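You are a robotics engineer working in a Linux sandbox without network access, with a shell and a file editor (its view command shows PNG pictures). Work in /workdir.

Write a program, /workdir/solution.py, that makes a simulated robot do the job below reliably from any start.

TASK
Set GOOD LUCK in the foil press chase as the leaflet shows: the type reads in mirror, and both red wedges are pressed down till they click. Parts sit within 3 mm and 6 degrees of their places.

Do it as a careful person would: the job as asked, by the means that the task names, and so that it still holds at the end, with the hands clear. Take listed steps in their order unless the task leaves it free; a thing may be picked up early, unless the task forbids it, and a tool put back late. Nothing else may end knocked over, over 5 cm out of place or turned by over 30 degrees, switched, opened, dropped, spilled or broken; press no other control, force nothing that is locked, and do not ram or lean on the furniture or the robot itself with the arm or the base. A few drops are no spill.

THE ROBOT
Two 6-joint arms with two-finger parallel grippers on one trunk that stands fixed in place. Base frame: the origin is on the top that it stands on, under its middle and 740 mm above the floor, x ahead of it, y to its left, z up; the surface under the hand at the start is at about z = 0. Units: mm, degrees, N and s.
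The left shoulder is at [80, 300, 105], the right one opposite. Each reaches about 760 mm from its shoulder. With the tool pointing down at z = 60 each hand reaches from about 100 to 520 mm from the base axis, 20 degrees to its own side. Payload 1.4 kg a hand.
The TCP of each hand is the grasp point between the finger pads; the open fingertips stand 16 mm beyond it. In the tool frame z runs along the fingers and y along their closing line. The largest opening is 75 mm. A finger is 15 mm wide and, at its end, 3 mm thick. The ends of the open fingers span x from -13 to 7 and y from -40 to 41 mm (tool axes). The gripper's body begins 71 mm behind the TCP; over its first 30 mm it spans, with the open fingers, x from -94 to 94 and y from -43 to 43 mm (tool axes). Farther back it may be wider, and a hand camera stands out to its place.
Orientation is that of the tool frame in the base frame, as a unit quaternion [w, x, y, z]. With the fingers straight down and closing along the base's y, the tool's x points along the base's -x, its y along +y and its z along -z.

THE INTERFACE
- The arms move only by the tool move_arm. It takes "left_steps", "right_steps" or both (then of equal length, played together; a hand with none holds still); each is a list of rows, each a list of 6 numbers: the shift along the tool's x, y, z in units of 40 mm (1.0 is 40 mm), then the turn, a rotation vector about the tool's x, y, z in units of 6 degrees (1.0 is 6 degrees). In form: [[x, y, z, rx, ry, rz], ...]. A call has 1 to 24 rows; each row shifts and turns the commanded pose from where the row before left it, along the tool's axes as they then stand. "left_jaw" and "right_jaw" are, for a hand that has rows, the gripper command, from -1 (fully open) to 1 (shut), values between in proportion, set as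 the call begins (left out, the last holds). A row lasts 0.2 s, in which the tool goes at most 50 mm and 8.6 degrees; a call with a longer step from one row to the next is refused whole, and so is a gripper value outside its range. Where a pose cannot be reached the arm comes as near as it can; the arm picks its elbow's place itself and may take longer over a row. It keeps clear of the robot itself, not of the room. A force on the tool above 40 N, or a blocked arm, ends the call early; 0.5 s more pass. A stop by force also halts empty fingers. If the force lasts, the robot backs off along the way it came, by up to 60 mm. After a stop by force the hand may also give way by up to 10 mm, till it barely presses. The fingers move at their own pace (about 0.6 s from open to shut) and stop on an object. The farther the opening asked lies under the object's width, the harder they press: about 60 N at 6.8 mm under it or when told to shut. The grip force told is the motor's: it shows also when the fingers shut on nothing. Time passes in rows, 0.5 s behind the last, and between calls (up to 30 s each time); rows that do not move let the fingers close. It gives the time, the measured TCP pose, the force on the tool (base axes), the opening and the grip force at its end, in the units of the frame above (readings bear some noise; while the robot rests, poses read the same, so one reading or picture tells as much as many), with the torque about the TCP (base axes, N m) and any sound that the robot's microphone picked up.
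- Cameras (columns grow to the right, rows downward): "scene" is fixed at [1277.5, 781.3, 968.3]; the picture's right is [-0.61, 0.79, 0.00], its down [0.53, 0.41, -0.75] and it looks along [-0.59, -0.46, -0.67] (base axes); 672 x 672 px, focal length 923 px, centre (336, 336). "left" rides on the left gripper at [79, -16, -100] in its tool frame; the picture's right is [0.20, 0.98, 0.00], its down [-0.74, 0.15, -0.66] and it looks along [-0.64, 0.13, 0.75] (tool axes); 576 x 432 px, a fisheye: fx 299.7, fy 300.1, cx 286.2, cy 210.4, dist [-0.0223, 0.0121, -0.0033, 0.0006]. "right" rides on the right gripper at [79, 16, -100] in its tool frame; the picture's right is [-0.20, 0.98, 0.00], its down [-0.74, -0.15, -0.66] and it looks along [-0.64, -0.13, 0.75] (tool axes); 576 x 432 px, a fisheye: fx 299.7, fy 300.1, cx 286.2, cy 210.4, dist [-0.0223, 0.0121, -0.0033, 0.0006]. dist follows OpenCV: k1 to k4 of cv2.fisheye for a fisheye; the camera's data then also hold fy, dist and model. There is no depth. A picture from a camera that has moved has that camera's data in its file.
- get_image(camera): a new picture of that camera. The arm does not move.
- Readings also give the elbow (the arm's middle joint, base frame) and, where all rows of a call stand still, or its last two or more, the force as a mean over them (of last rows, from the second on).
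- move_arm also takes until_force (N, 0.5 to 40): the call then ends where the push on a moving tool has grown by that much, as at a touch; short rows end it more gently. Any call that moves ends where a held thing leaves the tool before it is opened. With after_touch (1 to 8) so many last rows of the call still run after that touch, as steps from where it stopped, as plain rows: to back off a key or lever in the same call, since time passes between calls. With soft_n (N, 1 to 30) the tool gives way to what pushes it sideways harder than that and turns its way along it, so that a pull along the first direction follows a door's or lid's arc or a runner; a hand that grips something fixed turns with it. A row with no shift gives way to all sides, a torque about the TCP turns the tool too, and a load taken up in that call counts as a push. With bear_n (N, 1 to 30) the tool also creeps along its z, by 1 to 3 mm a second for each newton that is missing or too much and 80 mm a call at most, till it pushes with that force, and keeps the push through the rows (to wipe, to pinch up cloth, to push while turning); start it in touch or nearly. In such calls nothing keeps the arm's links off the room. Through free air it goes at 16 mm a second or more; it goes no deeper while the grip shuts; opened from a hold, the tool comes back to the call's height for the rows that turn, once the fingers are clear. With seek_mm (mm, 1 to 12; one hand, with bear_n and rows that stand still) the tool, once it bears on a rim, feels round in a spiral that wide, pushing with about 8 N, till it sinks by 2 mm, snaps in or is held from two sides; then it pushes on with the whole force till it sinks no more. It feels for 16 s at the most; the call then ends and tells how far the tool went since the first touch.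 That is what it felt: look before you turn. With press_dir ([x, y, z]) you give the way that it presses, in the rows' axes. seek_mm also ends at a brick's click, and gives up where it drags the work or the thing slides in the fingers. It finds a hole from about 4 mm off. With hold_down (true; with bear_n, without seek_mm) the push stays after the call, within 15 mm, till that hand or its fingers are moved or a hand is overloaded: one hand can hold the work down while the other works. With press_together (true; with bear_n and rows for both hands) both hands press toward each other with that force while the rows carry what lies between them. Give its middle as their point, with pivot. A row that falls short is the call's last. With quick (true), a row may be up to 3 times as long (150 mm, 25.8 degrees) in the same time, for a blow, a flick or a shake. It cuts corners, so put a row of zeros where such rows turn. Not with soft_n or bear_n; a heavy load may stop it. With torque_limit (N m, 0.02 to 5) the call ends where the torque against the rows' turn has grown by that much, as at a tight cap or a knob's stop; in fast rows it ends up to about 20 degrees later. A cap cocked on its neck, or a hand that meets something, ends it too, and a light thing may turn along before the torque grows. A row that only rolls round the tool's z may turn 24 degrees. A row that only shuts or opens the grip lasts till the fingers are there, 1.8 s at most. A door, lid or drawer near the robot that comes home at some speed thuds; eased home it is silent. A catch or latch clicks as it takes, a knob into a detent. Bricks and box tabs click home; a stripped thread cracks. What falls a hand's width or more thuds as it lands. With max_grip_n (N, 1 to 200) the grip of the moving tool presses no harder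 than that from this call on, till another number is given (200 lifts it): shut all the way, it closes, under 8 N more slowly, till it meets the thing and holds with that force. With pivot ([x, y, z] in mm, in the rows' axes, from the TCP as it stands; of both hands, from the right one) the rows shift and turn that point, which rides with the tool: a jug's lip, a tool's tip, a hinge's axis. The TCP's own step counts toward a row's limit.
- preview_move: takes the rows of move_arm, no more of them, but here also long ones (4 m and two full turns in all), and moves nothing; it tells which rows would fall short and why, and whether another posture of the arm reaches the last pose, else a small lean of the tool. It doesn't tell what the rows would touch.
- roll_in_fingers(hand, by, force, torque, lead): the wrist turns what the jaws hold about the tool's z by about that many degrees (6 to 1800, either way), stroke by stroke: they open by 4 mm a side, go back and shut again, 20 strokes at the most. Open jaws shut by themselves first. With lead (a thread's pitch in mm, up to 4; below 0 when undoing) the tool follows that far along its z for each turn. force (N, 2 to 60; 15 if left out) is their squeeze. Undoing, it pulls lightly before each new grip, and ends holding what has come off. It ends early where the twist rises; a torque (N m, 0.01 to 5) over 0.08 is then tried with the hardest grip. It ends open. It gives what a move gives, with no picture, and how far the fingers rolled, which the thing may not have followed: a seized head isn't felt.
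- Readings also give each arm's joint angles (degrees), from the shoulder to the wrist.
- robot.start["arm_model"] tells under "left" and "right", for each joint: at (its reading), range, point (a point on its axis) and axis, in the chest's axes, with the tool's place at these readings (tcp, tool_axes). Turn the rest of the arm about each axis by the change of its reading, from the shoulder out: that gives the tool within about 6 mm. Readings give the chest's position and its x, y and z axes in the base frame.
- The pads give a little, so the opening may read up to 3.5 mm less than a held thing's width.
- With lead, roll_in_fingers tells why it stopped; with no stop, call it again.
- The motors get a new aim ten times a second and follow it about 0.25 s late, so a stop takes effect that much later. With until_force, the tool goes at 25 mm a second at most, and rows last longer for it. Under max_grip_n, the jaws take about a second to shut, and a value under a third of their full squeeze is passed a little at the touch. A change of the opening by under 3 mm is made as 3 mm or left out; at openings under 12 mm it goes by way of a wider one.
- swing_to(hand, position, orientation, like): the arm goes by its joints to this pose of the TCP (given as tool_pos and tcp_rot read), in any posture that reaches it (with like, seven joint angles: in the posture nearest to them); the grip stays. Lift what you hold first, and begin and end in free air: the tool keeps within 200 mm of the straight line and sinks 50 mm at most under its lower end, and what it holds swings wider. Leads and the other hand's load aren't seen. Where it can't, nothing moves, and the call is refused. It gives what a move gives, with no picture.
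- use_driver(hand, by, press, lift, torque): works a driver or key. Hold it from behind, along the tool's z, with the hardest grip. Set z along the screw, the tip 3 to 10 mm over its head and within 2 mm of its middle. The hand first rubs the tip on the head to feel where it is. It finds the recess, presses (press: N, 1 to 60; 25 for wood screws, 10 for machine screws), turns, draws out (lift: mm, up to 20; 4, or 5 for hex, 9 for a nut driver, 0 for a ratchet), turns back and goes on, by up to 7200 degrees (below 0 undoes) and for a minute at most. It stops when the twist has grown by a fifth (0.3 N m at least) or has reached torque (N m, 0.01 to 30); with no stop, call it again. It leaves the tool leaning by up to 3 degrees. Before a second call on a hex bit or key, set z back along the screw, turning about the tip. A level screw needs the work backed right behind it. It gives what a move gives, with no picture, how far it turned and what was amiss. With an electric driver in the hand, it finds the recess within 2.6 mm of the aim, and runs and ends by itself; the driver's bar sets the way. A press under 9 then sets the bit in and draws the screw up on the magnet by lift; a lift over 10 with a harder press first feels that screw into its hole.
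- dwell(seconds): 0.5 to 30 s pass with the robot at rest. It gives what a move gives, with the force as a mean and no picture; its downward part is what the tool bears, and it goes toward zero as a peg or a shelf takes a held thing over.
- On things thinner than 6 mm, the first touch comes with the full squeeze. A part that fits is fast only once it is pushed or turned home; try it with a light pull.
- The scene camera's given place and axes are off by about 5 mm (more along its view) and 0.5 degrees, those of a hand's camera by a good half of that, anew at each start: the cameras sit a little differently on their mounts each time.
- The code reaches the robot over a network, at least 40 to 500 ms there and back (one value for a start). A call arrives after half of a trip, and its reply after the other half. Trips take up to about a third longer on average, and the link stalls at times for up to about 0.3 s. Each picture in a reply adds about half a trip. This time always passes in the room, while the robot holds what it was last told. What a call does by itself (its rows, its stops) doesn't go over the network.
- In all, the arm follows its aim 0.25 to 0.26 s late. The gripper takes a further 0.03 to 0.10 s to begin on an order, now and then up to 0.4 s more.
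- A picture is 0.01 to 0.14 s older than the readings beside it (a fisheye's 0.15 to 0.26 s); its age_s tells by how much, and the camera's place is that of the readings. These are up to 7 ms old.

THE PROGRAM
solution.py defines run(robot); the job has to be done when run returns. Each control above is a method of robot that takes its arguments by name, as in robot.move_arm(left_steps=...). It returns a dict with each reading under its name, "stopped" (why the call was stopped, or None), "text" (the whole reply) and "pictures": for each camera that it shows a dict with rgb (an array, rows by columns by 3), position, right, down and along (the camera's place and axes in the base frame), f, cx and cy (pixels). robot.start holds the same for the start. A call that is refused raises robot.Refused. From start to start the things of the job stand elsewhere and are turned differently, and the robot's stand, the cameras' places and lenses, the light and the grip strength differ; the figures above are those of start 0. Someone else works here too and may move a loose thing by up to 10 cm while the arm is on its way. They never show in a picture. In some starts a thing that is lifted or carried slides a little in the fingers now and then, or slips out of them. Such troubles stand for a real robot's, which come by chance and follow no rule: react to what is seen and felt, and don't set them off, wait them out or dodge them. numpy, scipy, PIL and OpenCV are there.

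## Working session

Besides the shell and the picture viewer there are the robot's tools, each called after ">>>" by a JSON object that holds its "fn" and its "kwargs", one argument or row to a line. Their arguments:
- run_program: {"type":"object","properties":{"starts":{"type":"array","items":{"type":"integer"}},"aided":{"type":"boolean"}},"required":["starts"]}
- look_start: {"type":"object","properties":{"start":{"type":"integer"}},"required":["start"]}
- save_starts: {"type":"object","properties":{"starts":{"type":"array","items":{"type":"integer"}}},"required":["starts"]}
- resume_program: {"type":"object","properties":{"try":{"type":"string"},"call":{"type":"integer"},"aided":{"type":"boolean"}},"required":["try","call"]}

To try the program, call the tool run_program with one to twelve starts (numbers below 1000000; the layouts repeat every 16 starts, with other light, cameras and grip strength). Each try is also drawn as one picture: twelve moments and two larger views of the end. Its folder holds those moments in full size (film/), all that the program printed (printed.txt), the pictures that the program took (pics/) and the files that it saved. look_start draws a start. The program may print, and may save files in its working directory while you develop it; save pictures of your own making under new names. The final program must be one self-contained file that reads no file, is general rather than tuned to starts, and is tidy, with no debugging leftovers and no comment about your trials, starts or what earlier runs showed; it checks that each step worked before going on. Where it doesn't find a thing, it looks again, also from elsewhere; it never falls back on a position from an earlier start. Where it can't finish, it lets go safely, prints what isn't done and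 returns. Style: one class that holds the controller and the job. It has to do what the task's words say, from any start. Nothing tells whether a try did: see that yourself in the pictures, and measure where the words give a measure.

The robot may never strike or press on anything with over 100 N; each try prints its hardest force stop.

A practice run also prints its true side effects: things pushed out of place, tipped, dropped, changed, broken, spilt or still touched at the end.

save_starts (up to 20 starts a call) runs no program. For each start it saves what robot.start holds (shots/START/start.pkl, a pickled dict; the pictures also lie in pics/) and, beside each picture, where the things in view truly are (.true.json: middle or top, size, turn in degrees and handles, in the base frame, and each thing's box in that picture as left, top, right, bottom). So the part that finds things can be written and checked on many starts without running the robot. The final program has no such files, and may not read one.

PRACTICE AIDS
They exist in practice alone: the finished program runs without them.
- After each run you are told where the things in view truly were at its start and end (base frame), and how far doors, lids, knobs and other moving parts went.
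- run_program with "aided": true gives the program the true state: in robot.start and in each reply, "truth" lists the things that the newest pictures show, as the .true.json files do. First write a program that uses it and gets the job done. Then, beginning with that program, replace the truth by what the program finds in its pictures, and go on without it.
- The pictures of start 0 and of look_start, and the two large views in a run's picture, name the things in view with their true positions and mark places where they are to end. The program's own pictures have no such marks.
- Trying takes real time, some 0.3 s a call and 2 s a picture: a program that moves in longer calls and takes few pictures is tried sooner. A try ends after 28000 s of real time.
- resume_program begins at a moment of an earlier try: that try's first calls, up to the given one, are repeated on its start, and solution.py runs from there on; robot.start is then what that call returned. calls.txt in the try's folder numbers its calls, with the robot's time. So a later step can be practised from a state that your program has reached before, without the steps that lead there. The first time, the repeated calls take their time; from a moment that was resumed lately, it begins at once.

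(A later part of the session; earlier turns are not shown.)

```bash
cd /workdir && cat src/e_state.py src/f_motion.py
```

```text
class TypeSetter:
    """Keeps a map of the bench, works the arms and sets the type."""

    def __init__(self, robot):
        self.robot, self.reply = robot, robot.start
        self.command = {hand: self.reading(hand) for hand in SIDE}
        self.joints = {hand: solve(hand, self.command[hand]) for hand in SIDE}
        self.pictured = dict(self.joints)
        self.mount = dict(MOUNT)
        self.jaw = {hand: self.reply[hand + "_opening"] for hand in SIDE}
        self.held = {hand: None for hand in SIDE}
        self.barred = {hand: [] for hand in SIDE}
        self.chase = self.leaflet = None
        self.parts, self.views, self.last_seen, self.clicks = [], {}, {}, 0
        self.outlook, self.stands, self.scanned, self.working = {}, [], np.zeros(len(BENCH), bool), None
        self.random = np.random.default_rng(0)
        # One Kalman filter holds the errors of the arms and of the scene camera, and the things' places.
        self.state, self.covariance = np.zeros(0), np.zeros((0, 0))
        self.slots = {hand: self.add_states(ERROR_MEANS, ERROR_SIZES) for hand in SIDE}
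        self.slots["scene"] = self.add_states(np.zeros(6), [5, 5, 12, 0.5, 0.5, 0.5])
        for hand in SIDE:
            self.learn(lambda errors: true_frames(hand, self.joints[hand], errors)[3, :3, 3], self.slots[hand],
                       self.command[hand][:3, 3], 5 ** 2 * np.eye(3))

    # ------------------------------------------------------------ the map

    def add_states(self, values, sizes):
        slots = len(self.state) + np.arange(len(values))
        self.state = np.r_[self.state, values]
        self.covariance = np.pad(self.covariance, (0, len(values)))
        self.covariance[slots, slots] = np.square(sizes)
        return slots

    def learn(self, predict, slots, measured, noise, limit=np.inf):
        """Takes in a measurement, unless it surprises by more than the limit."""
        state, across = self.state, self.covariance[:, slots]
        for _ in range(3):
            value, jacobian = slopes(predict, state[slots])
            news = measured - value + jacobian @ (state - self.state)[slots]
            weight = np.linalg.inv(jacobian @ across[slots] @ jacobian.T + noise)
            state = self.state + across @ jacobian.T @ weight @ news
        if news @ weight @ news > limit:
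            return False
        self.state = state
        self.covariance = self.covariance - across @ jacobian.T @ weight @ jacobian @ across.T
        return True

    def loosen(self, hand):
        """The joints' play is known the less, the farther they have turned since the last picture."""
        slots = self.slots[hand][PLAY]
        kept = np.exp(-np.abs(self.joints[hand] - self.pictured[hand]) / 6 - 0.03)
        self.state[slots] *= kept
        self.covariance[slots] *= kept[:, None]
        self.covariance[:, slots] *= kept
        self.covariance[slots, slots] += (1 - kept ** 2) * ERROR_SIZES[PLAY] ** 2
        self.pictured[hand] = self.joints[hand]

    def errors(self, hand):
        return self.state[self.slots[hand]]

    def reading(self, hand):
        w, x, y, z = self.reply[hand + "_tcp_rot"]
        pose = shift(*self.reply[hand + "_tool_pos"])
        pose[:3, :3] = Rotation.from_quat([x, y, z, w]).as_matrix()
        return pose

    def tool(self, hand):
        """Where the tool truly is."""
        return true_frames(hand, self.joints[hand], self.errors(hand))[3]

    def new_thing(self, name, shape, pose):
        thing = Record(name=name, shape=shape, slots=self.add_states(np.zeros(3), np.zeros(3)), seen=None, seat=None)
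        self.lay(thing, pose)
        return thing

    def lay(self, thing, pose, doubt=100.0):
        """Notes that a thing lies on the bench at about this pose."""
        thing.where = "bench"
        thing.face, self.state[thing.slots] = place_of(thing.shape, pose)
        self.covariance[thing.slots] = self.covariance[:, thing.slots] = 0
        self.covariance[thing.slots, thing.slots] = doubt ** 2

    def knows(self, part):
        return any(part is other for other in self.parts)

    def forget(self, part):
        self.last_seen[part.name] = self.middle_of(part)
        self.parts = [other for other in self.parts if other is not part]
        self.held = {hand: None if held is part else held for hand, held in self.held.items()}

    def pose_of(self, thing):
        if thing.where == "bench":
            return lying(thing.shape, thing.face, self.state[thing.slots])
        return (self.pose_of(self.chase) if thing.where == "chase" else self.tool(thing.where)) @ thing.local

    def middle_of(self, thing):
        return carry(self.pose_of(thing), thing.shape.middle)

    # ------------------------------------------------------------ looking

    def camera_pose(self, view, errors):
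        if view.camera == "scene":
            return view.read @ twist(errors)
        return true_frames(view.camera, view.joints, errors)[3] @ self.mount[view.camera]

    def take_view(self, camera, picture=None):
        view = self.views[camera] = make_view(picture or self.robot.get_image(camera=camera)["pictures"][camera])
        view.camera, view.read = camera, view.pose
        if camera in SIDE:
            view.joints = self.joints[camera] = solve(camera, view.read @ invert(MOUNT[camera]))
            view.fingers = fingers_shape(self.reply[camera + "_opening"])
            self.loosen(camera)
        self.aim(view)
        for hand in SIDE:
            if hand != camera:
                frames = true_frames(hand, self.joints[hand], self.errors(hand))
                cover_balls(view, arm_balls(frames, hand_balls(hand, self.jaw[hand])))
        return view

    def aim(self, view):
        """Gives a view the camera's pose as it is now known, and what stands in its way."""
        view.pose = self.camera_pose(view, self.state[self.slots[view.camera]])
        view.blockers = [(np.eye(4), POLE[:1] + TURRETS)]
        if view.camera in SIDE:
            view.blockers.append((view.pose @ invert(self.mount[view.camera]), view.fingers.solids))

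    def neighbours(self, thing, point):
        things = self.parts + [self.chase, self.leaflet]
        return [(self.pose_of(other), other.shape.solids) for other in things if other and other is not thing
                and (other.shape.kind == "leaflet" or np.linalg.norm((self.middle_of(other) - point)[:2]) < 200)]

    def find_fingers(self, view):
        """Finds how the camera sits on the gripper, from the outline of the fingers."""
        hand = view.camera
        tool = view.pose @ invert(MOUNT[hand])
        poses = [shift(*depth * view.pose[:3, 2]) @ tool for depth in range(-9, 10, 3)]
        fit = best_fit(view, view.fingers, poses, 9, (3, 3, 4, 0.25, 0.25, 0.25), (), tool)
        if fit and fit.quality > 0.7:
            self.mount[hand] = invert(fit.pose) @ view.pose
            self.aim(view)
            self.outlook[hand] = cv2.erode(view.clear & 1 - silhouette(view, fit.pose, view.fingers.solids),
                                           np.ones((31, 31)), borderValue=0)

    def note(self, view, thing, fit, limit=np.inf):
        """Learns from where a view shows a thing on the bench."""
        seen_from, middle = view.pose, carry(fit.pose, thing.shape.middle)
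        sight = np.r_[middle - view.pose[:3, 3], 0, 0, 0]
        range_error, sizes = {"chase": (0.001, [0.1] * 3 + [0.08] * 3), "leaflet": (0.01, [2] * 3 + [0.7] * 3),
                              "bar": (0.03, [0.7] * 3 + [3, 3, 0.5])}.get(thing.shape.kind, (0.015, [0.4] * 3 + [3, 3, 1]))
        noise = fit.covariance + np.diag(np.square(sizes)) + range_error ** 2 * np.outer(sight, sight)

        def miss(values):
            pose = seen_from @ invert(self.camera_pose(view, values[:-3])) @ lying(thing.shape, thing.face, values[-3:])
            return untwist(about(-middle, pose @ invert(fit.pose)))

        taken = self.learn(miss, np.r_[self.slots[view.camera], thing.slots], np.zeros(6), noise, limit)
        self.aim(view)
        return taken

    def doubt(self, view, thing):
        """How far a thing may show from where it is expected: three shifts and three turns."""
        slots = np.r_[self.slots[view.camera], thing.slots]
        middle, back = self.middle_of(thing), invert(self.pose_of(thing))

        def miss(values):
            pose = view.pose @ invert(self.camera_pose(view, values[:-3])) @ lying(thing.shape, thing.face, values[-3:])
            return untwist(about(-middle, pose @ back))

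        jacobian = slopes(miss, self.state[slots])[1]
        return np.sqrt(np.diag(jacobian @ self.covariance[np.ix_(slots, slots)] @ jacobian.T))

    def track(self, view, thing, sought=False):
        """Looks for a thing where it was. A part that is plainly gone is struck off the map."""
        pose, shape, middle = self.pose_of(thing), thing.shape, self.middle_of(thing)
        others = self.neighbours(thing, middle)
        edges = visible_edges(view, shape, pose, others)
        is_part = shape.kind not in ("chase", "leaflet")
        if edges.share < (0.6 if is_part and not sought else 0.25) or (is_part and not sought and not in_range(view, middle)):
            return
        doubt = self.doubt(view, thing)
        turns = np.arange(-1, 1.01, 0.25) * 2.5 * doubt[5] if doubt[5] > 1 else [0]
        poses = [about(middle, turn(Z, angle)) @ pose for angle in turns]
        fit = thing.name != "block" and best_fit(view, shape, poses, 3 * doubt[:3].max() + 3,
                                                 2 * doubt + [2, 2, 2, 0.5, 0.5, 3], others, pose)
        plain = edges.share > 0.9 and in_range(view, middle)
        if fit and (shape.kind != "type" or not plain or reads_as(view, thing.name, fit.pose)):
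            thing.seen = view
            if not self.note(view, thing, fit, 30 if is_part else 80) and is_part:
                self.lay(thing, fit.pose)
                self.note(view, thing, fit)
        elif is_part and plain:
            self.forget(thing)

    def discover(self, view):
        """Adds the parts that a view shows and the map lacks."""
        covers = [(self.pose_of(thing), thing.shape.solids) for thing in [self.chase, self.leaflet] + self.parts
                  if thing and (thing.where != "bench" or thing.seen is view or thing.shape.kind in ("chase", "leaflet"))]
        for kind, point in find_spots(view, covers + [(np.eye(4), PLATES)]):
            near = [part for part in self.parts if part.where == "bench" and part.shape.kind == kind
                    and np.linalg.norm(self.middle_of(part) - point) < (75 if kind == "bar" else 20)]
            if any(part.seen is view for part in near):
                continue
            others = self.neighbours(near[0] if near else None, point)
            found = recognise(view, kind, point, (10, 10, 5, 1, 1, 10), others)
            if found and found[1].share > 0.8:
                name, fit = found
                self.parts = [part for part in self.parts if all(part is not old for old in near)]
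                self.parts.append(self.new_thing(name, SHAPES[name], fit.pose))
                self.parts[-1].seen = view
                self.note(view, self.parts[-1], fit)
            elif kind in ("type", "wedge") and not near:
                self.parts.append(self.new_thing("block", SHAPES["block"], shift(*point[:2])))
                self.lay(self.parts[-1], shift(*point[:2]), 5)

    def find_held(self, view, thorough):
        """Measures how a held part sits between the fingers."""
        part, tool = self.held[view.camera], view.pose @ invert(self.mount[view.camera])
        poses = [tool @ about(PAD * Z, turn(Y, angle)) @ part.local for angle in range(-12, 13, 4)]
        fit = best_fit(view, part.shape, poses, 4, (3, 0.5, 1.5, 0.5, 4, 0.5), (), tool @ part.grip, axes=tool)
        if thorough and not fit:
            poses = [tool @ shift(z=slide) @ about(PAD * Z, turn(Y, angle)) @ part.local
                     for angle in range(-42, 43, 6) for slide in (0, 6)]
            fit = best_fit(view, part.shape, poses, 10, (6, 0.5, 6, 0.5, 12, 0.5), (), tries=6, axes=tool)
            part.grip = invert(tool) @ fit.pose if fit else part.grip
        if fit:
            part.local, part.seen = invert(tool) @ fit.pose, view

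    def find_seated(self, view, part):
        """Measures how a part sits in the chase."""
        chase, pose = self.pose_of(self.chase), self.pose_of(part)
        others = self.neighbours(part, pose[:3, 3])
        if visible_edges(view, part.shape, pose, others).share > 0.3 and in_range(view, pose[:3, 3]):
            fit = best_fit(view, part.shape, [pose], 4, (3, 1, 1, 1, 1, 2), others, pose, axes=chase)
            if fit:
                part.local, part.seen = invert(chase) @ fit.pose, view

    def look(self, hand, thorough=True, sought=None):
        """Takes a picture with a hand's camera and brings the map up to date."""
        view = self.take_view(hand)
        if self.held[hand]:
            self.find_held(view, thorough)
        self.track(view, self.chase)
        if sought and sought.where == "bench":
            self.track(view, sought, True)
        if thorough:
            if self.leaflet:
                self.track(view, self.leaflet)
            for part in sorted(self.parts, key=lambda part: np.linalg.norm(self.middle_of(part) - view.pose[:3, 3])):
                if part.where == "bench" and part is not sought:
                    self.track(view, part)
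                elif part.where == "chase" and self.chase.seen is view:
                    self.find_seated(view, part)
            self.discover(view)
            self.scanned |= self.shown(hand, self.tool(hand)) > 0.3
        return view

    # ------------------------------------------------------------ moving

    def take_reply(self, reply):
        self.reply = reply
        self.joints = {hand: solve(hand, self.reading(hand)) for hand in SIDE}
        self.clicks += "snap" in reply.get("heard", "")

    def send(self, hand, poses, step=40.0, rest=1, **options):
        """Leads the commanded pose through these poses, given as they read. Tells why it stopped, if it did."""
        path = [self.command[hand]]
        for pose in poses:
            start, whole = path[-1], untwist(invert(path[-1]) @ pose)
            count = int(max(np.linalg.norm(whole[:3]) / step, np.linalg.norm(whole[3:]) / min(8, step / 2))) + 1
            path += [start @ twist(whole * (i + 1) / count) for i in range(count)]
        path += [path[-1]] * rest
        for first in range(0, len(path) - 1, 24):
            piece = path[first:first + 25]
            self.take_reply(self.robot.move_arm(**{hand + "_steps": rows_between(piece)}, **options))
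            self.command[hand] = self.reading(hand) if self.reply["stopped"] else piece[-1]
            part = self.held[hand]
            if part and not self.grips(hand, part.width):
                self.forget(part)
                raise RuntimeError(f"the {part.name} slipped out of the fingers")
            if self.reply["stopped"]:
                break
        return self.reply["stopped"]

    def grips(self, hand, width):
        return -4.5 < self.reply[hand + "_opening"] - width < 3

    def arrived(self, hand):
        """Whether a hand in free air has followed its command; if not, the command stays where the hand is."""
        length, angle = gap(self.reading(hand), self.command[hand])
        if length > 10 or angle > 3:
            self.command[hand] = self.reading(hand)
        return length <= 10 and angle <= 3 and not self.reply["stopped"]

    def set_jaw(self, hand, opening):
        self.send(hand, [], rest=1, **{hand + "_jaw": float(1 - 2 * opening / WIDEST)})
        self.jaw[hand] = self.reply[hand + "_opening"]

    def read_as(self, hand, pose):
        """What the tool reads when it is truly at this pose."""
        joints = joints_to_read(hand, pose, self.errors(hand))
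        if leeway(joints) < -1:
            raise RuntimeError("out of reach")
        return arm_frames(hand, joints)[3]

    def room(self, hand, without=None, parked=False):
        """What an arm has to keep clear of, each with its margin."""
        other = OTHER[hand]
        joints = joints_to_read(other, aimed(other, *PARKED), self.errors(other)) if parked else self.joints[other]
        balls = arm_balls(true_frames(other, joints, self.errors(other)), hand_balls(other, WIDEST)[:25])
        sideways = [self.middle_of(part)[1] for part in self.parts if part.name != "block"] + [0]
        walls = [(0, 0, 1, -1.5), (1, 0, 0, 110), (0, -1, 0, max(480, max(sideways) + 170)),
                 (0, 1, 0, max(480, 170 - min(sideways)))]
        planes = [np.tile(wall, (8, 1)) for wall in walls]
        groups = [(np.eye(4), POLE + TURRETS, 12), (np.eye(4), PLATES, 0)]
        for thing in self.parts + [self.chase, self.leaflet]:
            if thing and thing is not without and thing.where not in SIDE:
                margin = {"chase": 0.8, "leaflet": 12}.get(thing.shape.kind, 2.5 if thing.where == "bench" else 0.6)
                groups.append((self.pose_of(thing), thing.shape.solids, margin))
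        for pose, solids, margin in groups:
            planes += [np.resize(body.planes, (8, 4)) @ invert(pose) - [0, 0, 0, margin] for body in solids]
        return Record(planes=np.array(planes), balls=balls + [0, 0, 0, 14])

    def clearance_at(self, hand, joints, tool_balls, room):
        """How far an arm keeps from the room, from its own upper arm and from the postures that are barred."""
        frames = true_frames(hand, joints, self.errors(hand))
        x, y, z, radius = carry_balls(invert(frames[0]) @ frames[3], tool_balls).T
        own = np.linalg.norm([x, y, z - z.clip(0, UPPER_ARM)], axis=0) - 0.5 * radius - 45
        barred = [4 * (np.linalg.norm((joints - posture) * [1, 1, 1, 0.7, 0.5, 0.3]) - 4) for posture in self.barred[hand]]
        return min(clearance(arm_balls(frames, tool_balls)[1:], room), own.min(), *barred)

    def allows(self, hand, path):
        """Asks the robot whether it would follow these joint angles near its own body; bars what it would not."""
        poses = [self.command[hand]] + [arm_frames(hand, joints)[3] for joints in path]
        if not any(is_cramped(hand, joints) for joints in path):
            return True
        kept = np.unique(np.linspace(0, len(path), 25).round().astype(int))
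        text = self.robot.preview_move(**{hand + "_steps": rows_between([poses[i] for i in kept])})["text"]
        short = re.search(r"fall short: row (\d+)", text)
        if short:
            self.barred[hand].append(path[kept[int(short[1])] - 1])
        return not short

    def sweep(self, hand, start, goal):
        """Joint angles from start to goal, a row apart, along which the tool's height changes evenly."""
        ends = [arm_frames(hand, joints)[3] for joints in (start, goal)]
        length, angle = gap(*ends)
        count = int(max(length / 30, angle / 7, np.abs(goal - start).max() / 7)) + 1
        path = []
        for share in np.linspace(0, 1, count + 1)[1:]:
            joints = start + share * (goal - start)
            pose = arm_frames(hand, joints)[3]
            pose[2, 3] = (1 - share) * ends[0][2, 3] + share * ends[1][2, 3]
            path.append(solve(hand, pose) if leeway(solve(hand, pose)) > 2 else joints)
        return path

    def find_path(self, hand, goal):
        """A free way from here to a pose, as joint angles."""
        balls, room, errors = hand_balls(hand, max(self.jaw[hand], 25)), self.room(hand), self.errors(hand)
        if self.held[hand]:
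            corners = self.held[hand].shape.solids[0].corners
            points = np.unique([a + share * (b - a) for a in corners for b in corners[:2] for share in (0, 0.3, 0.7)], axis=0)
            balls = np.r_[balls, carry_balls(self.held[hand].local, np.c_[points, np.zeros(len(points))])]
        here = self.tool(hand)
        stops = [here, goal] + [above(pose, height) for pose in (here, goal) for height in (20, 50)]
        swings = [self.joints[hand][0], solve(hand, goal)[0]]
        stops += [aimed(hand, self.random.uniform(min(swings) - 20, max(swings) + 20), *self.random.uniform(
            (170, 80, -110, -20), (400, 170, 110, 20))) for _ in range(70)]
        nodes = joints_to_read(hand, np.array(stops), errors)
        nodes[0] = self.joints[hand]
        if leeway(nodes[1]) < 0:
            raise RuntimeError("out of reach")
        if any(np.abs(nodes[1] - posture).max() < 2 for posture in self.barred[hand]):
            raise RuntimeError("the robot's body is in the way")
        spare = [self.clearance_at(hand, joints, balls, room) if i < 2 or leeway(joints) > 3 else -1
                 for i, joints in enumerate(nodes)]
        kept = [i for i in range(len(nodes)) if i < 2 or spare[i] > 8]
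        lengths = np.linalg.norm((nodes[kept, None] - nodes[kept]) * [1.5, 1.5, 1.2, 1, 1, 0.6], axis=-1) + 3
        legs = {}
        for _ in range(400):
            total, before = dijkstra(lengths, indices=1, return_predecessors=True)
            if not np.isfinite(total[0]):
                break
            chain = [0]
            while chain[-1] != 1:
                chain.append(before[chain[-1]])
            for a, b in zip(chain, chain[1:]):
                if (a, b) not in legs:
                    legs[a, b] = self.sweep(hand, nodes[kept[a]], nodes[kept[b]])
                    wanted = [min(7, spare[kept[a]] - 1)] + [7] * len(legs[a, b])
                    if any(self.clearance_at(hand, joints, balls, room) < least
                           for joints, least in zip(legs[a, b][:-1], wanted)):
                        lengths[a, b] = lengths[b, a] = 0
                        break
            else:
                return [joints for leg in zip(chain, chain[1:]) for joints in legs[leg]]
        raise RuntimeError("no free way")

    def travel(self, hand, goal, opening=None):
        """Takes a hand through free air to a pose; the other one is parked first."""
        self.park(OTHER[hand])
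        self.working = hand
        self.drive(hand, goal, opening)

    def park(self, hand):
        if gap(self.tool(hand), aimed(hand, *PARKED))[0] > 40:
            self.drive(hand, aimed(hand, *PARKED))

    def drive(self, hand, goal, opening=None):
        paths = (self.find_path(hand, goal) for _ in range(6))
        poses = [arm_frames(hand, joints)[3] for joints in next((path for path in paths if self.allows(hand, path)), [])]
        if not poses:
            raise RuntimeError("the robot's body is in the way")
        stopped = self.send(hand, poses, 48, rest=2)
        if not self.arrived(hand):
            raise RuntimeError(stopped or "the arm fell short")
        if opening is not None and abs(opening - self.jaw[hand]) > 2:
            self.set_jaw(hand, opening)
```

```bash
cd /workdir && cat src/g_plan.py src/h_job.py
```

```text
    # ------------------------------------------------------------ searching

    def shown(self, hand, tool):
        """How well the hand's camera would show each point of the bench from this pose, from 0 to 1."""
        view = Record(**{**vars(self.views[hand]), "pose": tool @ self.mount[hand]})
        eye = view.pose[:3, 3]
        clear = sample(self.outlook[hand], pixels_of(view, np.eye(4), BENCH)[None], cv2.INTER_NEAREST)[0] > 0
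        clear &= in_range(view, BENCH) & ~is_hidden(eye, BENCH, POLE[:1] + TURRETS, 5)
        if self.leaflet:
            back = invert(self.pose_of(self.leaflet))
            clear &= ~is_hidden(carry(back, eye), carry(back, BENCH), LEAFLET.solids, 5)
        return clear * ((420 - np.linalg.norm(BENCH - eye, axis=1)) / 160).clip(0, 1)

    def survey(self, is_done, centre, spread=220.0, pictures=30):
        """Looks over the bench, from the centre outwards, until is_done() holds."""
        tools = ((hand, aimed(hand, *stand)) for hand in self.outlook for stand in STANDS)
        self.stands = self.stands or [(hand, tool, self.shown(hand, tool)) for hand, tool in tools
                                      if leeway(solve(hand, tool)) > 9]
        stands, wanted = list(self.stands), np.exp(-np.linalg.norm(BENCH - centre, axis=1) / spread)
        while stands and pictures and not is_done():
            doubtful = sum(np.linalg.norm(BENCH - self.middle_of(part), axis=1) < 30
                           for part in self.parts if part.name == "block")
            worth = [shown @ (wanted * (1 + 10 * doubtful)) / (1 + np.abs(solve(hand, tool) - self.joints[hand]).max() / 200
                                                               + 0.5 * (hand != self.working))
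                     for hand, tool, shown in stands]
            for index in np.argsort(worth)[::-1]:
                (hand, tool, shown), stands[index] = stands[index], None
                if self.is_free(hand, tool, WIDEST, self.room(hand, parked=True), 15, (0,)):
                    break
            else:
                break
            stands, pictures = [stand for stand in stands if stand], pictures - 1
            try:
                self.travel(hand, tool, WIDEST)
            except RuntimeError:
                continue
            self.look(hand)
            wanted *= 1 - 0.9 * shown
        return is_done()

    # ------------------------------------------------------------ planning

    def free_spots(self, part):
        """Places on the bench where a part may be put down to be taken afresh."""
        known = np.array([self.middle_of(thing) for thing in self.parts + [self.chase] if thing.name != "block"])
        room = self.room("left", without=part, parked=True)
        room.planes = room.planes[1:]
        radius = np.linalg.norm(part.shape.size[:2]) / 2 + (10 if part.name == "bar" else 24)
        spots = [spot for spot in BENCH[self.scanned] if np.linalg.norm(known - spot, axis=1).min() < 160
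                 and abs(spot[1]) < 390 and clearance(np.r_[spot[:2], 2, radius][None], room) > 0]
        chosen = [self.middle_of(part)] * (part.where == "bench")
        for spot in sorted(spots, key=lambda spot: np.linalg.norm(spot - known[-1])):
            if len(chosen) < 22 and all(np.linalg.norm(other - spot) > 55 for other in chosen):
                chosen.append(spot)
        return chosen

    def is_free(self, hand, tool, opening, room, spare=0.0, heights=(0, 12, LIFT)):
        """Whether an arm keeps clear of everything at this pose and on the way down to it."""
        balls, errors = hand_balls(hand, opening), self.errors(hand)
        return all(self.clearance_at(hand, joints_to_read(hand, above(tool, height), errors), balls, room) > spare
                   for height in heights)

    def would_reach(self, hand, tool):
        """Whether the robot would let a hand come down to this pose."""
        hover, goal = joints_to_read(hand, np.array([above(tool, LIFT), above(tool, -2)]), self.errors(hand))
        if not is_cramped(hand, goal):
            return True
        self.park(OTHER[hand])
        wide = solve(hand, aimed(hand, min(goal[0], 45), 330, 120))
        if self.allows(hand, np.r_[np.linspace(self.joints[hand], wide, 4)[1:], np.linspace(wide, hover, 5)[1:], [goal]]):
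            return True
        self.barred[hand].append(goal)
        return False

    def hold_costs(self, poses, grasps, usable, least, skew=0):
        """The cost of each hand and grasp at each of a part's poses; infinite where the joints can't."""
        tools = skewed(poses[:, None] @ grasps.poses[usable], skew)
        lean = np.degrees(np.arccos(-tools[..., 2, 2].clip(-1, 1)))
        costs = np.full((len(poses), 2, len(usable)), np.inf)
        for side, hand in enumerate(SIDE):
            low, high = (joints_to_read(hand, at, self.errors(hand)) for at in (tools, above(tools, LIFT)))
            room = np.minimum(leeway(low), leeway(high))
            cost = 6 + grasps.costs[usable] + (lean / 25) ** 2 + (14 - room).clip(0) / 4 + (low[..., 2] - 130).clip(0) / 5
            costs[:, side, usable] = np.where((room >= least) & (hand in self.outlook), cost, np.inf)
        return costs.reshape(len(poses), -1)

    def plan(self, part, seat, skew=0):
        """The next move that brings a part towards its seat, by way of the bench if need be.

        The part's poses and the holds on it form a graph, in which the cheapest chain is sought."""
        grasps, hands = list_grasps(part.name), list(SIDE)
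        rooms = {hand: self.room(hand, part, parked=True) for hand in hands}
        seats = [self.pose_of(self.chase) @ seat @ turn(Z, yaw) for yaw in ((0, 180) if part.name in TWO_WAY else (0,))]
        poses = np.array([self.pose_of(part)] + seats)
        ends = len(poses)

        def hold(column):
            return hands[column // len(grasps.poses)], column % len(grasps.poses)

        def fits(row, column):
            hand, index = hold(column)
            tool = skewed(poses[row] @ grasps.poses[index], 0 if row else skew)
            opening = grasps.widths[index] + (RELEASE if 0 < row < ends else GAPE + abs(skew) / 2)
            return self.is_free(hand, tool, opening, rooms[hand], 0.0 if row < ends else 0.5)

        costs = np.concatenate([self.hold_costs(poses[:1], grasps, grasps.on_face[part.face], 1.5, skew)]
                               + [self.hold_costs(pose[None], grasps, usable, 4) for pose, usable in zip(seats, grasps.seating)])
        for row, column in np.argwhere(np.isfinite(costs)):
            if not fits(row, column):
                costs[row, column] = np.inf
        if not np.isfinite(costs[0]).any():
            return None
        if not np.isfinite(costs[0] + costs[1:].min(0)).any():
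            faces = sorted({0, part.face} | ({1, 2} if part.face == 5 else set()))
            traits = np.c_[grasps.poses[:, :3, :3].reshape(-1, 9).round(3) + 0.0, grasps.on_face[faces].T,
                           np.isfinite(costs).reshape(2 * ends, -1).T]
            distinct = np.isin(np.arange(len(traits)), np.unique(traits, axis=0, return_index=True)[1])
            for face, spot in product(faces, self.free_spots(part)):
                rests = np.array([lying(part.shape, face, np.r_[spot[:2], yaw]) for yaw in range(0, 360, 15)])
                detour = np.linalg.norm(spot - self.middle_of(self.chase)) / 400
                costs = np.r_[costs, self.hold_costs(rests, grasps, grasps.on_face[face] & distinct, 7) + detour]
                poses = np.r_[poses, rests]
        for _ in range(300):
            links = cheapest_chain(costs, range(1, ends))
            if not links:
                return None
            fault = next((link for link in links if link[0] >= ends and not fits(*link)), None)
            if not fault:
                hand, index = hold(links[0][1])
                return Record(hand=hand, grasp=grasps.poses[index], width=grasps.widths[index], skew=skew,
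                              goal=poses[links[1][0]], seats=links[1][0] < ends, count=len(links) // 2)
            costs[fault] = np.inf
        return None


    # ------------------------------------------------------------ the job

    def find_fixtures(self):
        """Finds the chase and the leaflet's stand; the arms draw back if they hide one of them."""
        for hand in SIDE:
            self.find_fingers(self.take_view(hand))
        for swing, roll in ((-12, 40), (-30, 75), (15, 0), (None, None)):
            for camera in ["scene", *self.outlook]:
                missing = [shape for shape in (CHASE, LEAFLET) if not getattr(self, shape.kind)]
                view = missing and self.take_view(camera)
                for shape in missing:
                    fit = find_fixture(view, shape)
                    if fit:
                        setattr(self, shape.kind, self.new_thing(shape.kind, shape, fit.pose))
                        self.note(view, getattr(self, shape.kind), fit)
            if self.chase and self.leaflet and len(self.outlook) == 2 or swing is None:
                break
            for hand, side in SIDE.items():
                self.drive(hand, aimed(hand, swing, *PARKED[1:], roll=-side * roll))
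                if hand not in self.outlook:
                    self.find_fingers(self.take_view(hand))
        if not (self.chase and self.outlook):
            raise RuntimeError("the chase was not found")

    def loose(self, name):
        return [part for part in self.parts if part.name == name and part.seat is None]

    def has_all(self):
        wanted = [name for name, _ in seats()]
        return all(sum(part.name == name for part in self.parts) >= wanted.count(name) for name in wanted)

    def find(self, name):
        """Makes sure that a loose part of this name is on the map."""
        chase = self.middle_of(self.chase)
        if not (self.survey(lambda: self.loose(name), self.last_seen.get(name, chase), 90, 8)
                or self.survey(lambda: self.loose(name), chase, 300)):
            raise RuntimeError("it was not found")

    def recover(self):
        """Gets the working hand clear and empty."""
        hand = self.working
        if hand and self.tool(hand)[2, 3] < 50:
            self.rise(hand)
        if hand and self.held[hand]:
            self.put_aside(self.held[hand])

    def set_part(self, name, seat):
        """Brings a part of this name into its seat, move by move, and starts afresh after a trouble."""
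        troubles = []
        for _ in range(14):
            try:
                if troubles:
                    self.recover()
                self.find(name)
                part, move = self.choose(name, seat)
                if not move:
                    self.drag(part)
                elif self.pick(part, move):
                    if not move.seats:
                        self.set_down(part, move.goal)
                    elif self.insert(part, seat, move.goal):
                        return part
            except RuntimeError as trouble:
                troubles.append(str(trouble))
                if troubles.count(troubles[-1]) > 3:
                    break
        raise RuntimeError(", ".join(dict.fromkeys(troubles)) or "it did not get into its seat")

    def do_step(self, name, seat):
        clicks = self.clicks
        part = self.set_part(name, seat)
        for attempt in range(3):
            if name == "wedge" and self.clicks == clicks:
                self.lock(part, attempt)
        if name == "wedge" and self.clicks == clicks:
            raise RuntimeError("it did not click")

    def let_go(self):
        """Leaves both hands empty and clear of the work."""
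        for act in (self.recover, lambda: self.park("left"), lambda: self.park("right")):
            try:
                act()
            except RuntimeError as trouble:
                print("While drawing back:", trouble)

    def do_job(self):
        steps = seats()
        try:
            self.find_fixtures()
            self.survey(self.has_all, self.middle_of(self.chase))
            while steps:
                self.do_step(*steps[0])
                steps.pop(0)
            print("GOOD LUCK is set, and both wedges have clicked.")
        except (RuntimeError, self.robot.Refused) as trouble:
            print(f"Stopped at the {steps[0][0]}: {trouble}. Not done:", ", ".join(name for name, _ in steps))
        finally:
            self.let_go()


def run(robot):
    TypeSetter(robot).do_job()
```

```bash
cd /workdir && cat src/g_plan2.py; cat dev/harness.py; cat dev/build.py dev/v.py dev/tr.sh dev/ld.py dev/ed.py
```

```text
    def choose(self, name, seat):
        """The part of this name that is easiest to set, and its next move; no move if none can be taken."""
        for skew in (0, 15, -15, 30, -30, 42, -42):
            for _ in range(6):
                moves = [(part, self.plan(part, seat, skew)) for part in self.loose(name)]
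                moves = [(part, move) for part, move in moves if move]
                if not moves:
                    break
                part, move = min(moves, key=lambda pair: pair[1].count)
                if all(self.would_reach(move.hand, tool) for tool in (self.grasp_pose(part, move), move.goal @ move.grasp)):
                    return part, move
        return self.loose(name)[0], None

    def grasp_pose(self, part, move):
        return skewed(self.pose_of(part) @ move.grasp, move.skew)

    def can_work(self, hand, tool, opening, room, spare=0.0, least=2.0):
        """Whether a hand can come down to a pose, for its joints and for the room."""
        joints = joints_to_read(hand, np.array([tool, above(tool, LIFT)]), self.errors(hand))
        return hand in self.outlook and leeway(joints).min() > least and self.is_free(hand, tool, opening, room, spare)

    # ------------------------------------------------------------ handling

    def glide(self, hand, *poses, step=8.0):
        """Leads the tool along straight lines through true poses."""
        return self.send(hand, [self.read_as(hand, pose) for pose in poses], step)

    def lead(self, part, *poses, step=8.0):
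        """Leads a held part through poses."""
        return self.glide(part.where, *[pose @ invert(part.local) for pose in poses], step=step)

    def rise(self, hand):
        self.glide(hand, above(self.tool(hand), LIFT))
        self.arrived(hand)

    def pick(self, part, move):
        """Takes up a loose part. Tells whether the hand has it."""
        hand, opening = move.hand, move.width + GAPE + abs(move.skew) / 2
        planned = self.grasp_pose(part, move)

        def stayed():
            return self.knows(part) and max(gap(planned, self.grasp_pose(part, move))) < 10

        self.travel(hand, above(planned, LIFT), opening)
        self.look(hand, True, part)
        if not stayed() or not self.can_work(hand, self.grasp_pose(part, move), opening, self.room(hand, part), -2.5, 0):
            return False
        self.glide(hand, self.grasp_pose(part, move))
        if not self.arrived(hand):
            self.barred[hand].append(joints_to_read(hand, planned, self.errors(hand)))
            raise RuntimeError("the hand did not get down")
        self.look(hand, False, part)
        if stayed():
            tool = self.grasp_pose(part, move)
            miss = (tool - self.tool(hand))[:3, 3]
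            if np.linalg.norm(miss) > 2:
                self.glide(hand, shift(*0.5 * miss.clip(-8, 8)) @ tool)
            self.set_jaw(hand, 0)
        if not stayed() or not self.grips(hand, move.width):
            self.set_jaw(hand, opening)
            self.forget(part)
            self.rise(hand)
            return False
        miss = untwist(invert(self.tool(hand) @ shift(z=PAD)) @ self.grasp_pose(part, move) @ shift(z=PAD))
        part.grip = part.local = about(PAD * Z, twist(miss * [1, 0, 1, 0, 1, 0])) @ invert(move.grasp)
        part.where, part.width, self.held[hand] = hand, move.width, part
        self.rise(hand)
        return True

    def bring(self, part, pose, gape):
        """Carries a held part to well above a pose and looks. Tells whether the way down is free."""
        hand = part.where
        self.travel(hand, above(pose @ invert(part.local), LIFT))
        self.look(hand)
        return self.can_work(hand, pose @ invert(part.local), part.width + gape, self.room(hand), -3.5, 0)

    def release(self, part, gape):
        hand = part.where
        self.glide(hand, self.tool(hand))
        self.held[hand] = None
        self.set_jaw(hand, part.width + gape)

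    def set_down(self, part, pose):
        hand = part.where
        if not self.bring(part, pose, GAPE):
            raise RuntimeError("no room to put it down")
        self.lead(part, above(pose @ invert(part.local), 8) @ part.local, shift(z=-2) @ pose)
        landed = self.pose_of(part)
        self.release(part, GAPE)
        self.lay(part, landed, 2)
        self.rise(hand)
        self.look(hand, True, part)

    def put_aside(self, part):
        """Puts a held part down wherever its hand can."""
        hand, room = part.where, self.room(part.where, parked=True)
        now = self.pose_of(part)
        rests = [lying(part.shape, face, np.r_[spot[:2], yaw]) for face in {part.face, place_of(part.shape, now)[0]}
                 for spot in self.free_spots(part) for yaw in range(0, 360, 30)]
        for rest in sorted(rests, key=lambda rest: sum(gap(now, rest))):
            tool = rest @ invert(part.local)
            if self.can_work(hand, tool, part.width + GAPE, room, -1, 5) and self.would_reach(hand, tool):
                return self.set_down(part, rest)
        raise RuntimeError(f"no place for the {part.name}")

    def drag(self, part):
        """Draws a part that no hand can take towards the chase, with the shut fingertips on its top."""
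        middle = self.middle_of(part)
        inward = unit((self.middle_of(self.chase) - middle) * [1, 1, 0])
        ends = carry(self.pose_of(part), [part.shape.middle + x * X for x in ((-55, 55) if part.name == "bar" else (0,))])
        rooms = {hand: self.room(hand, part, parked=True) for hand in SIDE}
        others = Record(planes=rooms["left"].planes[1:], balls=rooms["left"].balls)
        for bend, outward, roll, hand, end in product((0, 25, -25, 50, -50, 85, -85), (0, 20, -20, 40, 55, 65),
                                                      (0, 45, -45, 90, -90), SIDE, ends):
            stroke, out = carry(turn(Z, bend), DRAG * inward), end - ROOT[hand]
            swept = [np.r_[(point + share * stroke)[:2], 5, 17] for point in (middle, *ends) for share in (0.3, 0.65, 1)]
            tool = aimed(hand, -SIDE[hand] * heading(out), np.hypot(*out[:2]), 2 * middle[2] + 3, roll, 0, outward)
            tool = tool @ shift(z=-TIP)
            if (all(self.can_work(hand, shift(*share * stroke) @ tool, 0, rooms[hand], 1, 3) for share in (0, 0.5, 1))
                    and clearance(np.array(swept), others) > 0 and self.would_reach(hand, tool)):
                break
        else:
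            raise RuntimeError("it is out of reach")
        self.travel(hand, above(tool, LIFT), WIDEST)
        self.look(hand, True, part)
        moved = self.middle_of(part) - middle
        if self.knows(part) and np.linalg.norm(moved) < 10:
            self.set_jaw(hand, 0)
            tool = shift(*moved) @ tool
            self.glide(hand, tool)
            for depth in range(10, 50, 10):
                self.glide(hand, shift(z=-depth) @ tool)
                if self.reply[hand + "_wrist_force"][2] > 5:
                    break
            self.glide(hand, shift(*stroke - depth * Z) @ tool, step=5)
            self.rise(hand)
            self.lay(part, shift(*stroke) @ self.pose_of(part), 15)
            self.set_jaw(hand, WIDEST)
            self.look(hand, True, part)

    # ------------------------------------------------------------ in the chase

    def facing(self, part, pose):
        """Half a turn for a part that serves either way round and points against the chase's x."""
        return turn(Z, 180 * (part.name in TWO_WAY and pose[:3, 0] @ self.pose_of(self.chase)[:3, 0] < 0))

    def offset(self, part, seat):
        """How far a part is from its seat, in the chase's axes."""
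        pose = self.pose_of(part)
        return untwist(invert(self.pose_of(self.chase) @ seat) @ pose @ self.facing(part, pose))

    def row_end(self, seat):
        """How far the row of a seat is filled."""
        return min([part.local[0, 3] - part.shape.size[0] / 2 for part in self.parts
                    if part.seat is not None and part.seat[1, 3] == seat[1, 3]], default=POCKET[0])

    def stages(self, part, seat, attempt):
        """A part's way into its seat: the stages that get it between the walls, and those that get it home.

        Each is an offset from the seat: along the row, outwards, up, and roll, pitch and yaw. The part
        goes in tilted, low edge first, and that edge is led against the wall before it comes level."""
        depth, inside = RIM - FLOOR, -3.0 - attempt
        if part.name == "bar":
            return ([(inside, inside, depth + 3, 8, 3.5, 0), (inside, inside, depth - 4.5, 8, 3.5, 0),
                     (5, 5, depth - 5, 8, 3.5, 0), (4, 1.5, depth - 5, 8, 0, 1.2), (3, 3, depth - 6, 8, 0, -1.2),
                     (0, 0, depth - 7, 0, 0, 0), (0, 0, -4, 0, 0, 0)], [])
        touch = self.row_end(seat) - seat[0, 3] - part.shape.size[0] / 2
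        first, then = (touch - 2.5, touch + 0.5) if part.name == "wedge" else (min(touch, 0) - 4.5 - attempt,) * 2
        entry = [(first, inside, depth + 4.5, 7, 0, 0), (then, inside, depth - 3.5, 7, 0, 0),
                 (then, 6.5, depth - 4.5, 7, 0, 0), (then, 1, depth - 7, 0, 0, 0), (then, 0, 0.5, 0, 0, 0)]
        return entry, [] if part.name == "wedge" else [(10, 0, 1, 0, 0, 0), (3, 0, -3, 0, 0, 0)]

    def enter(self, part, seat, attempt):
        """Leads a held part from above into its seat. Tells whether it got there."""
        hand, side, way = part.where, np.sign(seat[1, 3]) or 1, self.facing(part, self.pose_of(part))
        pivot = np.array([1, side, 0]) * part.shape.size / 2 * (part.name == "bar")
        entry, home = self.stages(part, seat, attempt)

        def pose_at(x, y, z, roll, pitch, yaw):
            tilt = turn(Z, side * yaw) @ turn(Y, pitch) @ turn(X, -side * roll)
            return self.pose_of(self.chase) @ seat @ shift(x, side * y, z) @ about(pivot, tilt) @ way

        self.lead(part, shift(z=13) @ pose_at(*entry[0]), pose_at(*entry[0]))
        self.look(hand, False)
        for stage in entry:
            self.lead(part, pose_at(*stage), step=2)
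        if self.offset(part, seat)[2] > {"wedge": 8, "bar": 3.5}.get(part.name, 5):
            return False
        for stage in home:
            self.lead(part, pose_at(*stage), step=2)
        return True

    def is_seated(self, part, seat):
        along, across, up, *turns = np.abs(self.offset(part, seat))
        return along < 6 and across < 3.5 and up < (8 if part.name == "wedge" else 4) and max(turns) < 7

    def insert(self, part, seat, goal):
        """Sets a held part into the chase. Tells whether it sits."""
        hand = part.where
        if not self.bring(part, goal, RELEASE):
            raise RuntimeError("it is held awry")
        for attempt in range(3):
            if self.enter(part, seat, attempt):
                break
            self.rise(hand)
            self.look(hand)
        else:
            raise RuntimeError("it would not go in")
        local = invert(self.pose_of(self.chase)) @ self.pose_of(part)
        self.release(part, RELEASE)
        part.where, part.local, part.face = "chase", local, 0
        self.rise(hand)
        self.look(hand)
        part.seat = seat if self.is_seated(part, seat) else None
        return part.seat is not None

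    def lock(self, wedge, attempt):
        """Presses a wedge down with the shut fingertips till it clicks or the force is spent."""
        clicks, room = self.clicks, {hand: self.room(hand, wedge, parked=True) for hand in SIDE}

        def pose_at(yaw, lean):
            top = wedge.seat @ shift((-3, -1.5, -4.5)[attempt], 0, wedge.shape.size[2] + 3)
            return self.pose_of(self.chase) @ top @ turn(Z, yaw) @ turn(Y, lean) @ DOWN @ shift(z=-TIP)

        for lean, hand, yaw in product((0, -10, 10), (self.working, OTHER[self.working]), (180, 90, -90, 135, -135, 0)):
            if (self.can_work(hand, pose_at(yaw, lean), 0, room[hand], least=8)
                    and leeway(solve(hand, shift(z=-PRESS) @ pose_at(yaw, lean))) > 4):
                break
        else:
            raise RuntimeError("no hand can press it")
        self.travel(hand, above(pose_at(yaw, lean), 25), 0)
        self.look(hand, False)
        self.glide(hand, shift(z=6) @ pose_at(yaw, lean))
        self.look(hand, False)
        for depth in range(0, PRESS + 1, 10):
            stopped = self.glide(hand, shift(z=-depth) @ pose_at(yaw, lean), step=4)
            if stopped or self.clicks > clicks or self.reply[hand + "_wrist_force"][2] > 32:
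                break
        self.rise(hand)


# ======== development harness (not part of the final program)
import pickle, os, time, traceback, base64, zlib, sys
np.set_printoptions(precision=2, suppress=True, linewidth=200)
TRACE = []


_print = print
def print(*a, **k):
    _print(*a, **k); say('PRINT', *a)


def say(*a, **k):
    TRACE.append(' '.join(map(str, a)))
    with open(TRACE_FILE, 'a') as f: f.write(TRACE[-1] + '\n')


TRACE_FILE = 'trace.txt'


class Logged:
    def __init__(s, robot):
        s.r, s.log, s.n, s.truth = robot, [], 0, None
        s.Refused = robot.Refused
        s.start = robot.start
        s.truth = robot.start.get('truth')
        s.log.append(('start', {}, s.strip(robot.start)))

    def strip(s, r):
        r = dict(r)
        r['pictures'] = {c: {**p, 'rgb': cv2.imencode('.png', p['rgb'])[1]} for c, p in r.get('pictures', {}).items()}
        return r

    def __getattr__(s, name):
        def call(**k):
            s.n += 1
            try:
                r = getattr(s.r, name)(**k)
            except s.Refused as e:
                s.log.append((name, k, ('refused', str(e)))); say('REFUSED', e); raise
            s.log.append((name, k, s.strip(r)))
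            if r.get('truth'): s.truth = r['truth']
            if name == 'preview_move':
                if 'short' in r['text']: say(f'  [{s.n}] preview', r['text'][:110])
            elif name != 'get_image':
                if r.get('stopped'): say(f'  [{s.n}] STOPPED', r['stopped'])
                for key in r:
                    if 'sound' in key or 'heard' in key: say(f'  [{s.n}]', key, r[key])
            return r
        return call


def overlay(J, view, tag=''):
    im = view.image.astype(np.uint8)[..., ::-1].copy()
    im = cv2.resize(im, None, fx=2, fy=2, interpolation=cv2.INTER_CUBIC)
    for t in J.parts + [J.chase, J.leaflet]:
        if t:
            for a in visible_edges(view, t.shape, J.pose_of(t)).pixels:
                cv2.circle(im, tuple(np.round(((a + .5) * 2 - .5) * 16).astype(int)), 14,
                           (255, 255, 0) if t.seen is view else (0, 0, 255), -1, cv2.LINE_AA, 4)
    cv2.putText(im, f'{J.robot.n} {tag}', (3, 22), 0, .8, (0, 255, 255), 2)
    os.makedirs(DBG, exist_ok=True)
    cv2.imwrite(f'{DBG}/{J.robot.n:04d}.jpg', im, [cv2.IMWRITE_JPEG_QUALITY, 85])


def describe(a):
    if isinstance(a, Record):
        if hasattr(a, 'shape'): return f'<{a.name}>'
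        if hasattr(a, 'grasp'): return f'<{a.hand} lean {np.degrees(np.arctan2(-a.grasp[2,0], -a.grasp[2,2])):.0f} seats {a.seats} n {a.count} skew {a.skew} goal {a.goal[:2,3].round()}>'
        return '<rec>'
    if isinstance(a, np.ndarray) and a.shape == (4, 4): return f'{a[:3,3].round(1)}h{heading(a[:,0]):.0f}'
    if callable(a): return "fn"
    if isinstance(a, (list, tuple)): return " ".join(map(describe, a))
    return str(a)[:60]


def traced(name):
    old = getattr(TypeSetter, name, None)
    if not old: return
    def new(J, *a, **k):
        t0 = time.process_time()
        say(f"[{J.robot.n}] {J.reply['clock']:.0f}s > {name}", *map(describe, a), flush=True)
        try:
            r = old(J, *a, **k)
        except RuntimeError as e:
            say(f'[{J.robot.n}] ! {name} raised', e); raise
        if r is not None or name == 'plan': say(f'[{J.robot.n}] < {name}', describe(r), f'cpu {time.process_time() - t0:.1f}')
        return r
    setattr(TypeSetter, name, new)


_look = TypeSetter.look
def look(J, hand, *a, **k):
    old = list(J.parts); t0 = time.process_time()
    v = _look(J, hand, *a, **k)
    isin = lambda p, l: any(p is o for o in l)
    new = [(p.name, p.face, *J.middle_of(p)[:2].round().astype(int).tolist()) for p in J.parts if not isin(p, old)]
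    gone = [p.name for p in old if not isin(p, J.parts)]
    say(f'  [{J.robot.n}] look {hand}', describe(J.tool(hand)), 'C' if J.chase.seen is v else '-', 'L' if J.leaflet and J.leaflet.seen is v else '-',
          ' '.join(p.name + {'bench': '', 'chase': '*'}.get(p.where, '^') for p in J.parts if p.seen is v and isin(p, old)), f'NEW {new}' if new else '', f'GONE {gone}' if gone else '', f'{time.process_time() - t0:.1f}s')
    overlay(J, v)
    return v
TypeSetter.look = look
for _n in ('find_fixtures', 'survey', 'plan', 'pick', 'set_down', 'insert', 'set_part', 'lock', 'check', 'let_go', 'drag', 'put_aside', 'recover', 'drive_no', 'enter', 'advance_no'): traced(_n)
DBG = 'dbg'


def show_map(J):
    for p in J.parts: say('   ', p.name, p.where, p.face, J.middle_of(p).round(1), round(heading(J.pose_of(p)[:, 0]), 1))
    say('    chase', J.state[J.chase.slots], 'leaflet', J.leaflet and J.state[J.leaflet.slots])
    for h in SIDE: say('   ', h, J.errors(h))


def freeze(J):
    d = dict(vars(J)); d.pop('robot'); d['stands'] = []
    d['views'] = {c: Record(**{k: x for k, x in vars(v).items() if k in ('bend', 'focal', 'centre', 'camera')}) for c, v in J.views.items()}
    import copy
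    d = copy.copy(d); memo = {}
    def cp(t):
        if t is None: return None
        if id(t) not in memo: memo[id(t)] = Record(**{**vars(t), 'seen': None, 'shape': None})
        return memo[id(t)]
    d['parts'] = [cp(p) for p in J.parts]; d['chase'] = cp(J.chase); d['leaflet'] = cp(J.leaflet)
    d['held'] = {h: cp(p) for h, p in J.held.items()}
    d['reply'] = {k: x for k, x in J.reply.items() if k != 'pictures'}
    return zlib.compress(pickle.dumps(d))


def thaw(J, blob):
    vars(J).update(pickle.loads(zlib.decompress(blob)))
    for p in J.parts: p.shape = SHAPES[p.name]
    J.chase.shape = CHASE
    if J.leaflet: J.leaflet.shape = LEAFLET


def checkpoint(J):
    os.makedirs('ck', exist_ok=True)
    open(f'ck/{J.robot.n}.bin', 'wb').write(freeze(J)); say(f'[{J.robot.n}] checkpoint')


_lead = TypeSetter.lead
def lead(J, part, *a, **k):
    r = _lead(J, part, *a, **k); h = part.where; seat = J.dev_seat
    if np.linalg.norm(J.offset(part, seat)[:3]) < 25: say(f'    [{J.robot.n}] stage', part.name, 'at', J.offset(part, seat).round(1), 'F', (J.pose_of(J.chase)[:3, :3].T @ J.reply[h + '_wrist_force']).round(1), 'open', J.reply[h + '_opening'])
    return r
TypeSetter.lead = lead
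_send = TypeSetter.send
def send(J, *a, **k):
    try: return _send(J, *a, **k)
    except RuntimeError as e: say(f'[{J.robot.n}] !!', e); raise
TypeSetter.send = send
_set_part = TypeSetter.set_part
def set_part(J, *a):
    checkpoint(J); J.dev_seat = a[1]
    r = _set_part(J, *a)
    for p in J.parts:
        if p.seat is a[1] or p.seat is not None and (p.seat == a[1]).all(): say(f'[{J.robot.n}] SEATED', p.name, J.offset(p, p.seat).round(1))
    return r
TypeSetter.set_part = set_part
_held = TypeSetter.find_held
def find_held(J, view, *a):
    p = J.held[view.camera]; g = p.grip; r = _held(J, view, *a)
    if p.where in SIDE: say('    held', p.name, p.seen is view, untwist(about(-PAD * Z, p.local @ invert(g))).round(1), 'WIDE' * (g is not p.grip))
    return r
TypeSetter.find_held = find_held


def experiment(J):
    J.do_job()


def run(robot):
    R = Logged(robot)
    J = TypeSetter(R)
    try:
        if STATE:
            thaw(J, base64.b64decode(STATE)); R.n = STATE_CALL
        experiment(J)
    except Exception:
        say(traceback.format_exc()); print(traceback.format_exc()[-600:])
    finally:
        try: show_map(J)
        except Exception: pass
        pickle.dump(R.log, open('log.pkl', 'wb'))
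"""build.py [final] | [exp=FILE] [ck=RUN/ck/N.bin]"""
import sys,glob,base64,os
a=dict(x.split('=') if '=' in x else (x,1) for x in sys.argv[1:])
s=''.join(open(f).read() for f in sorted(glob.glob('/workdir/src/[a-z]_*.py')))
if 'final' not in a:
    s+=open('/workdir/dev/harness.py').read()
    if 'exp' in a: s+='\n\n'+open(a['exp']).read()
    if 'ck' in a: s+=f"\nSTATE={base64.b64encode(open(a['ck'],'rb').read())!r}\nSTATE_CALL={int(os.path.basename(a['ck'])[:-4])}\n"
    else: s+='\nSTATE=None\n'
open('/workdir/solution.py','w').write(s);compile(s,'solution.py','exec');print(len(s.splitlines()),'lines')
import sys,glob,cv2
sys.path.insert(0,'/workdir/dev')
from mont import mont
d=sorted(glob.glob(f'/workdir/runs/{sys.argv[1]}*'))[-1];ims=[]
for a in sys.argv[2:]:
    n,*c=a.split(':');im=cv2.imread(f'{d}/dbg/{int(n):04d}.jpg')
    if c:
        x,y,r=map(int,c[0].split(',')) if c[0] else (576,380,260)
        im=cv2.resize(im[max(0,y-r):y+r,max(0,x-r):x+r],(640,640),interpolation=cv2.INTER_CUBIC);cv2.putText(im,n,(3,22),0,.8,(0,255,255),2)
    elif len(sys.argv)>3: im=cv2.resize(im,None,fx=.6,fy=.6,interpolation=cv2.INTER_AREA)
    ims.append(im)
cv2.imwrite('/workdir/dev/m0.png',mont(ims,min(len(ims),2 if len(ims)<5 else 3)))
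#!/bin/bash
# tr.sh [run-prefix] [grep-pattern] : trace without the map dump, at most $N lines
d=$(ls -d /workdir/runs/${1}* | tail -1); echo $d; grep -v -E '^    \S+ (bench|chase) [0-9]|^    (left|right|chase) \[|checkpoint' $d/trace.txt | grep -E "${2:-.}" | cut -c1-${W:-170} | ${T:-head} -n ${N:-70}
import sys,glob,pickle,time
sys.path.insert(0,'/workdir/dev')
from mont import mont
open('/tmp/all.py','w').write(''.join(open(f).read() for f in sorted(glob.glob('/workdir/src/[a-z]_*.py'))));exec(compile(open('/tmp/all.py').read(),'/tmp/all.py','exec'))
_src=dict(globals())
exec(compile(open('/workdir/dev/harness.py').read(),'/workdir/dev/harness.py','exec'))
TRACE_FILE='/dev/stdout';DBG='/tmp/dbg'
def say(*a,**k): print(*a)
def checkpoint(J): pass
def rundir(r): return sorted(glob.glob(f'/workdir/runs/{r}*'))[-1]
def unstrip(r):
    r=dict(r);r['pictures']={c:{**p,'rgb':cv2.imdecode(p['rgb'],1)} for c,p in r.get('pictures',{}).items()};return r
class Replay:
    class Refused(Exception): pass
    def __init__(s,r,n=None):
        s.log=pickle.load(open(rundir(r)+'/log.pkl','rb'));s.start=unstrip(s.log[0][2])
        cks=[int(f.split('/')[-1][:-4]) for f in glob.glob(rundir(r)+'/ck/*.bin')]
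        src=open(rundir(r)+'/solution.py').read()
        s.base=int(src.split('STATE_CALL=')[-1]) if 'STATE_CALL=' in src else 0
        s.n=s.base if n is None else n
    def at(s,n): return s.log[n-s.base]
    def __getattr__(s,name):
        def call(**k):
            s.n+=1;nm,kk,r=s.at(s.n)
            assert nm==name,(s.n,nm,name)
            return unstrip(r)
        return call
def load(r,n=None):
    R=Replay(r,n);J=TypeSetter(R)
    if n is not None: thaw(J,open(f'{rundir(r)}/ck/{n}.bin','rb').read())
    return J
def goto(J,n):
    """takes the readings of the last move before call n"""
    k=n-1
    while J.robot.at(k)[0] in ('get_image','preview_move'): k-=1
    J.take_reply(J.robot.at(k)[2]);J.robot.n=n-1
    for h in SIDE: J.jaw[h]=J.reply[h+'_opening']
def sub(f,a,b):
    f='/workdir/'+f;s=open(f).read();assert s.count(a)==1,(f,a,s.count(a));open(f,'w').write(s.replace(a,b))
```

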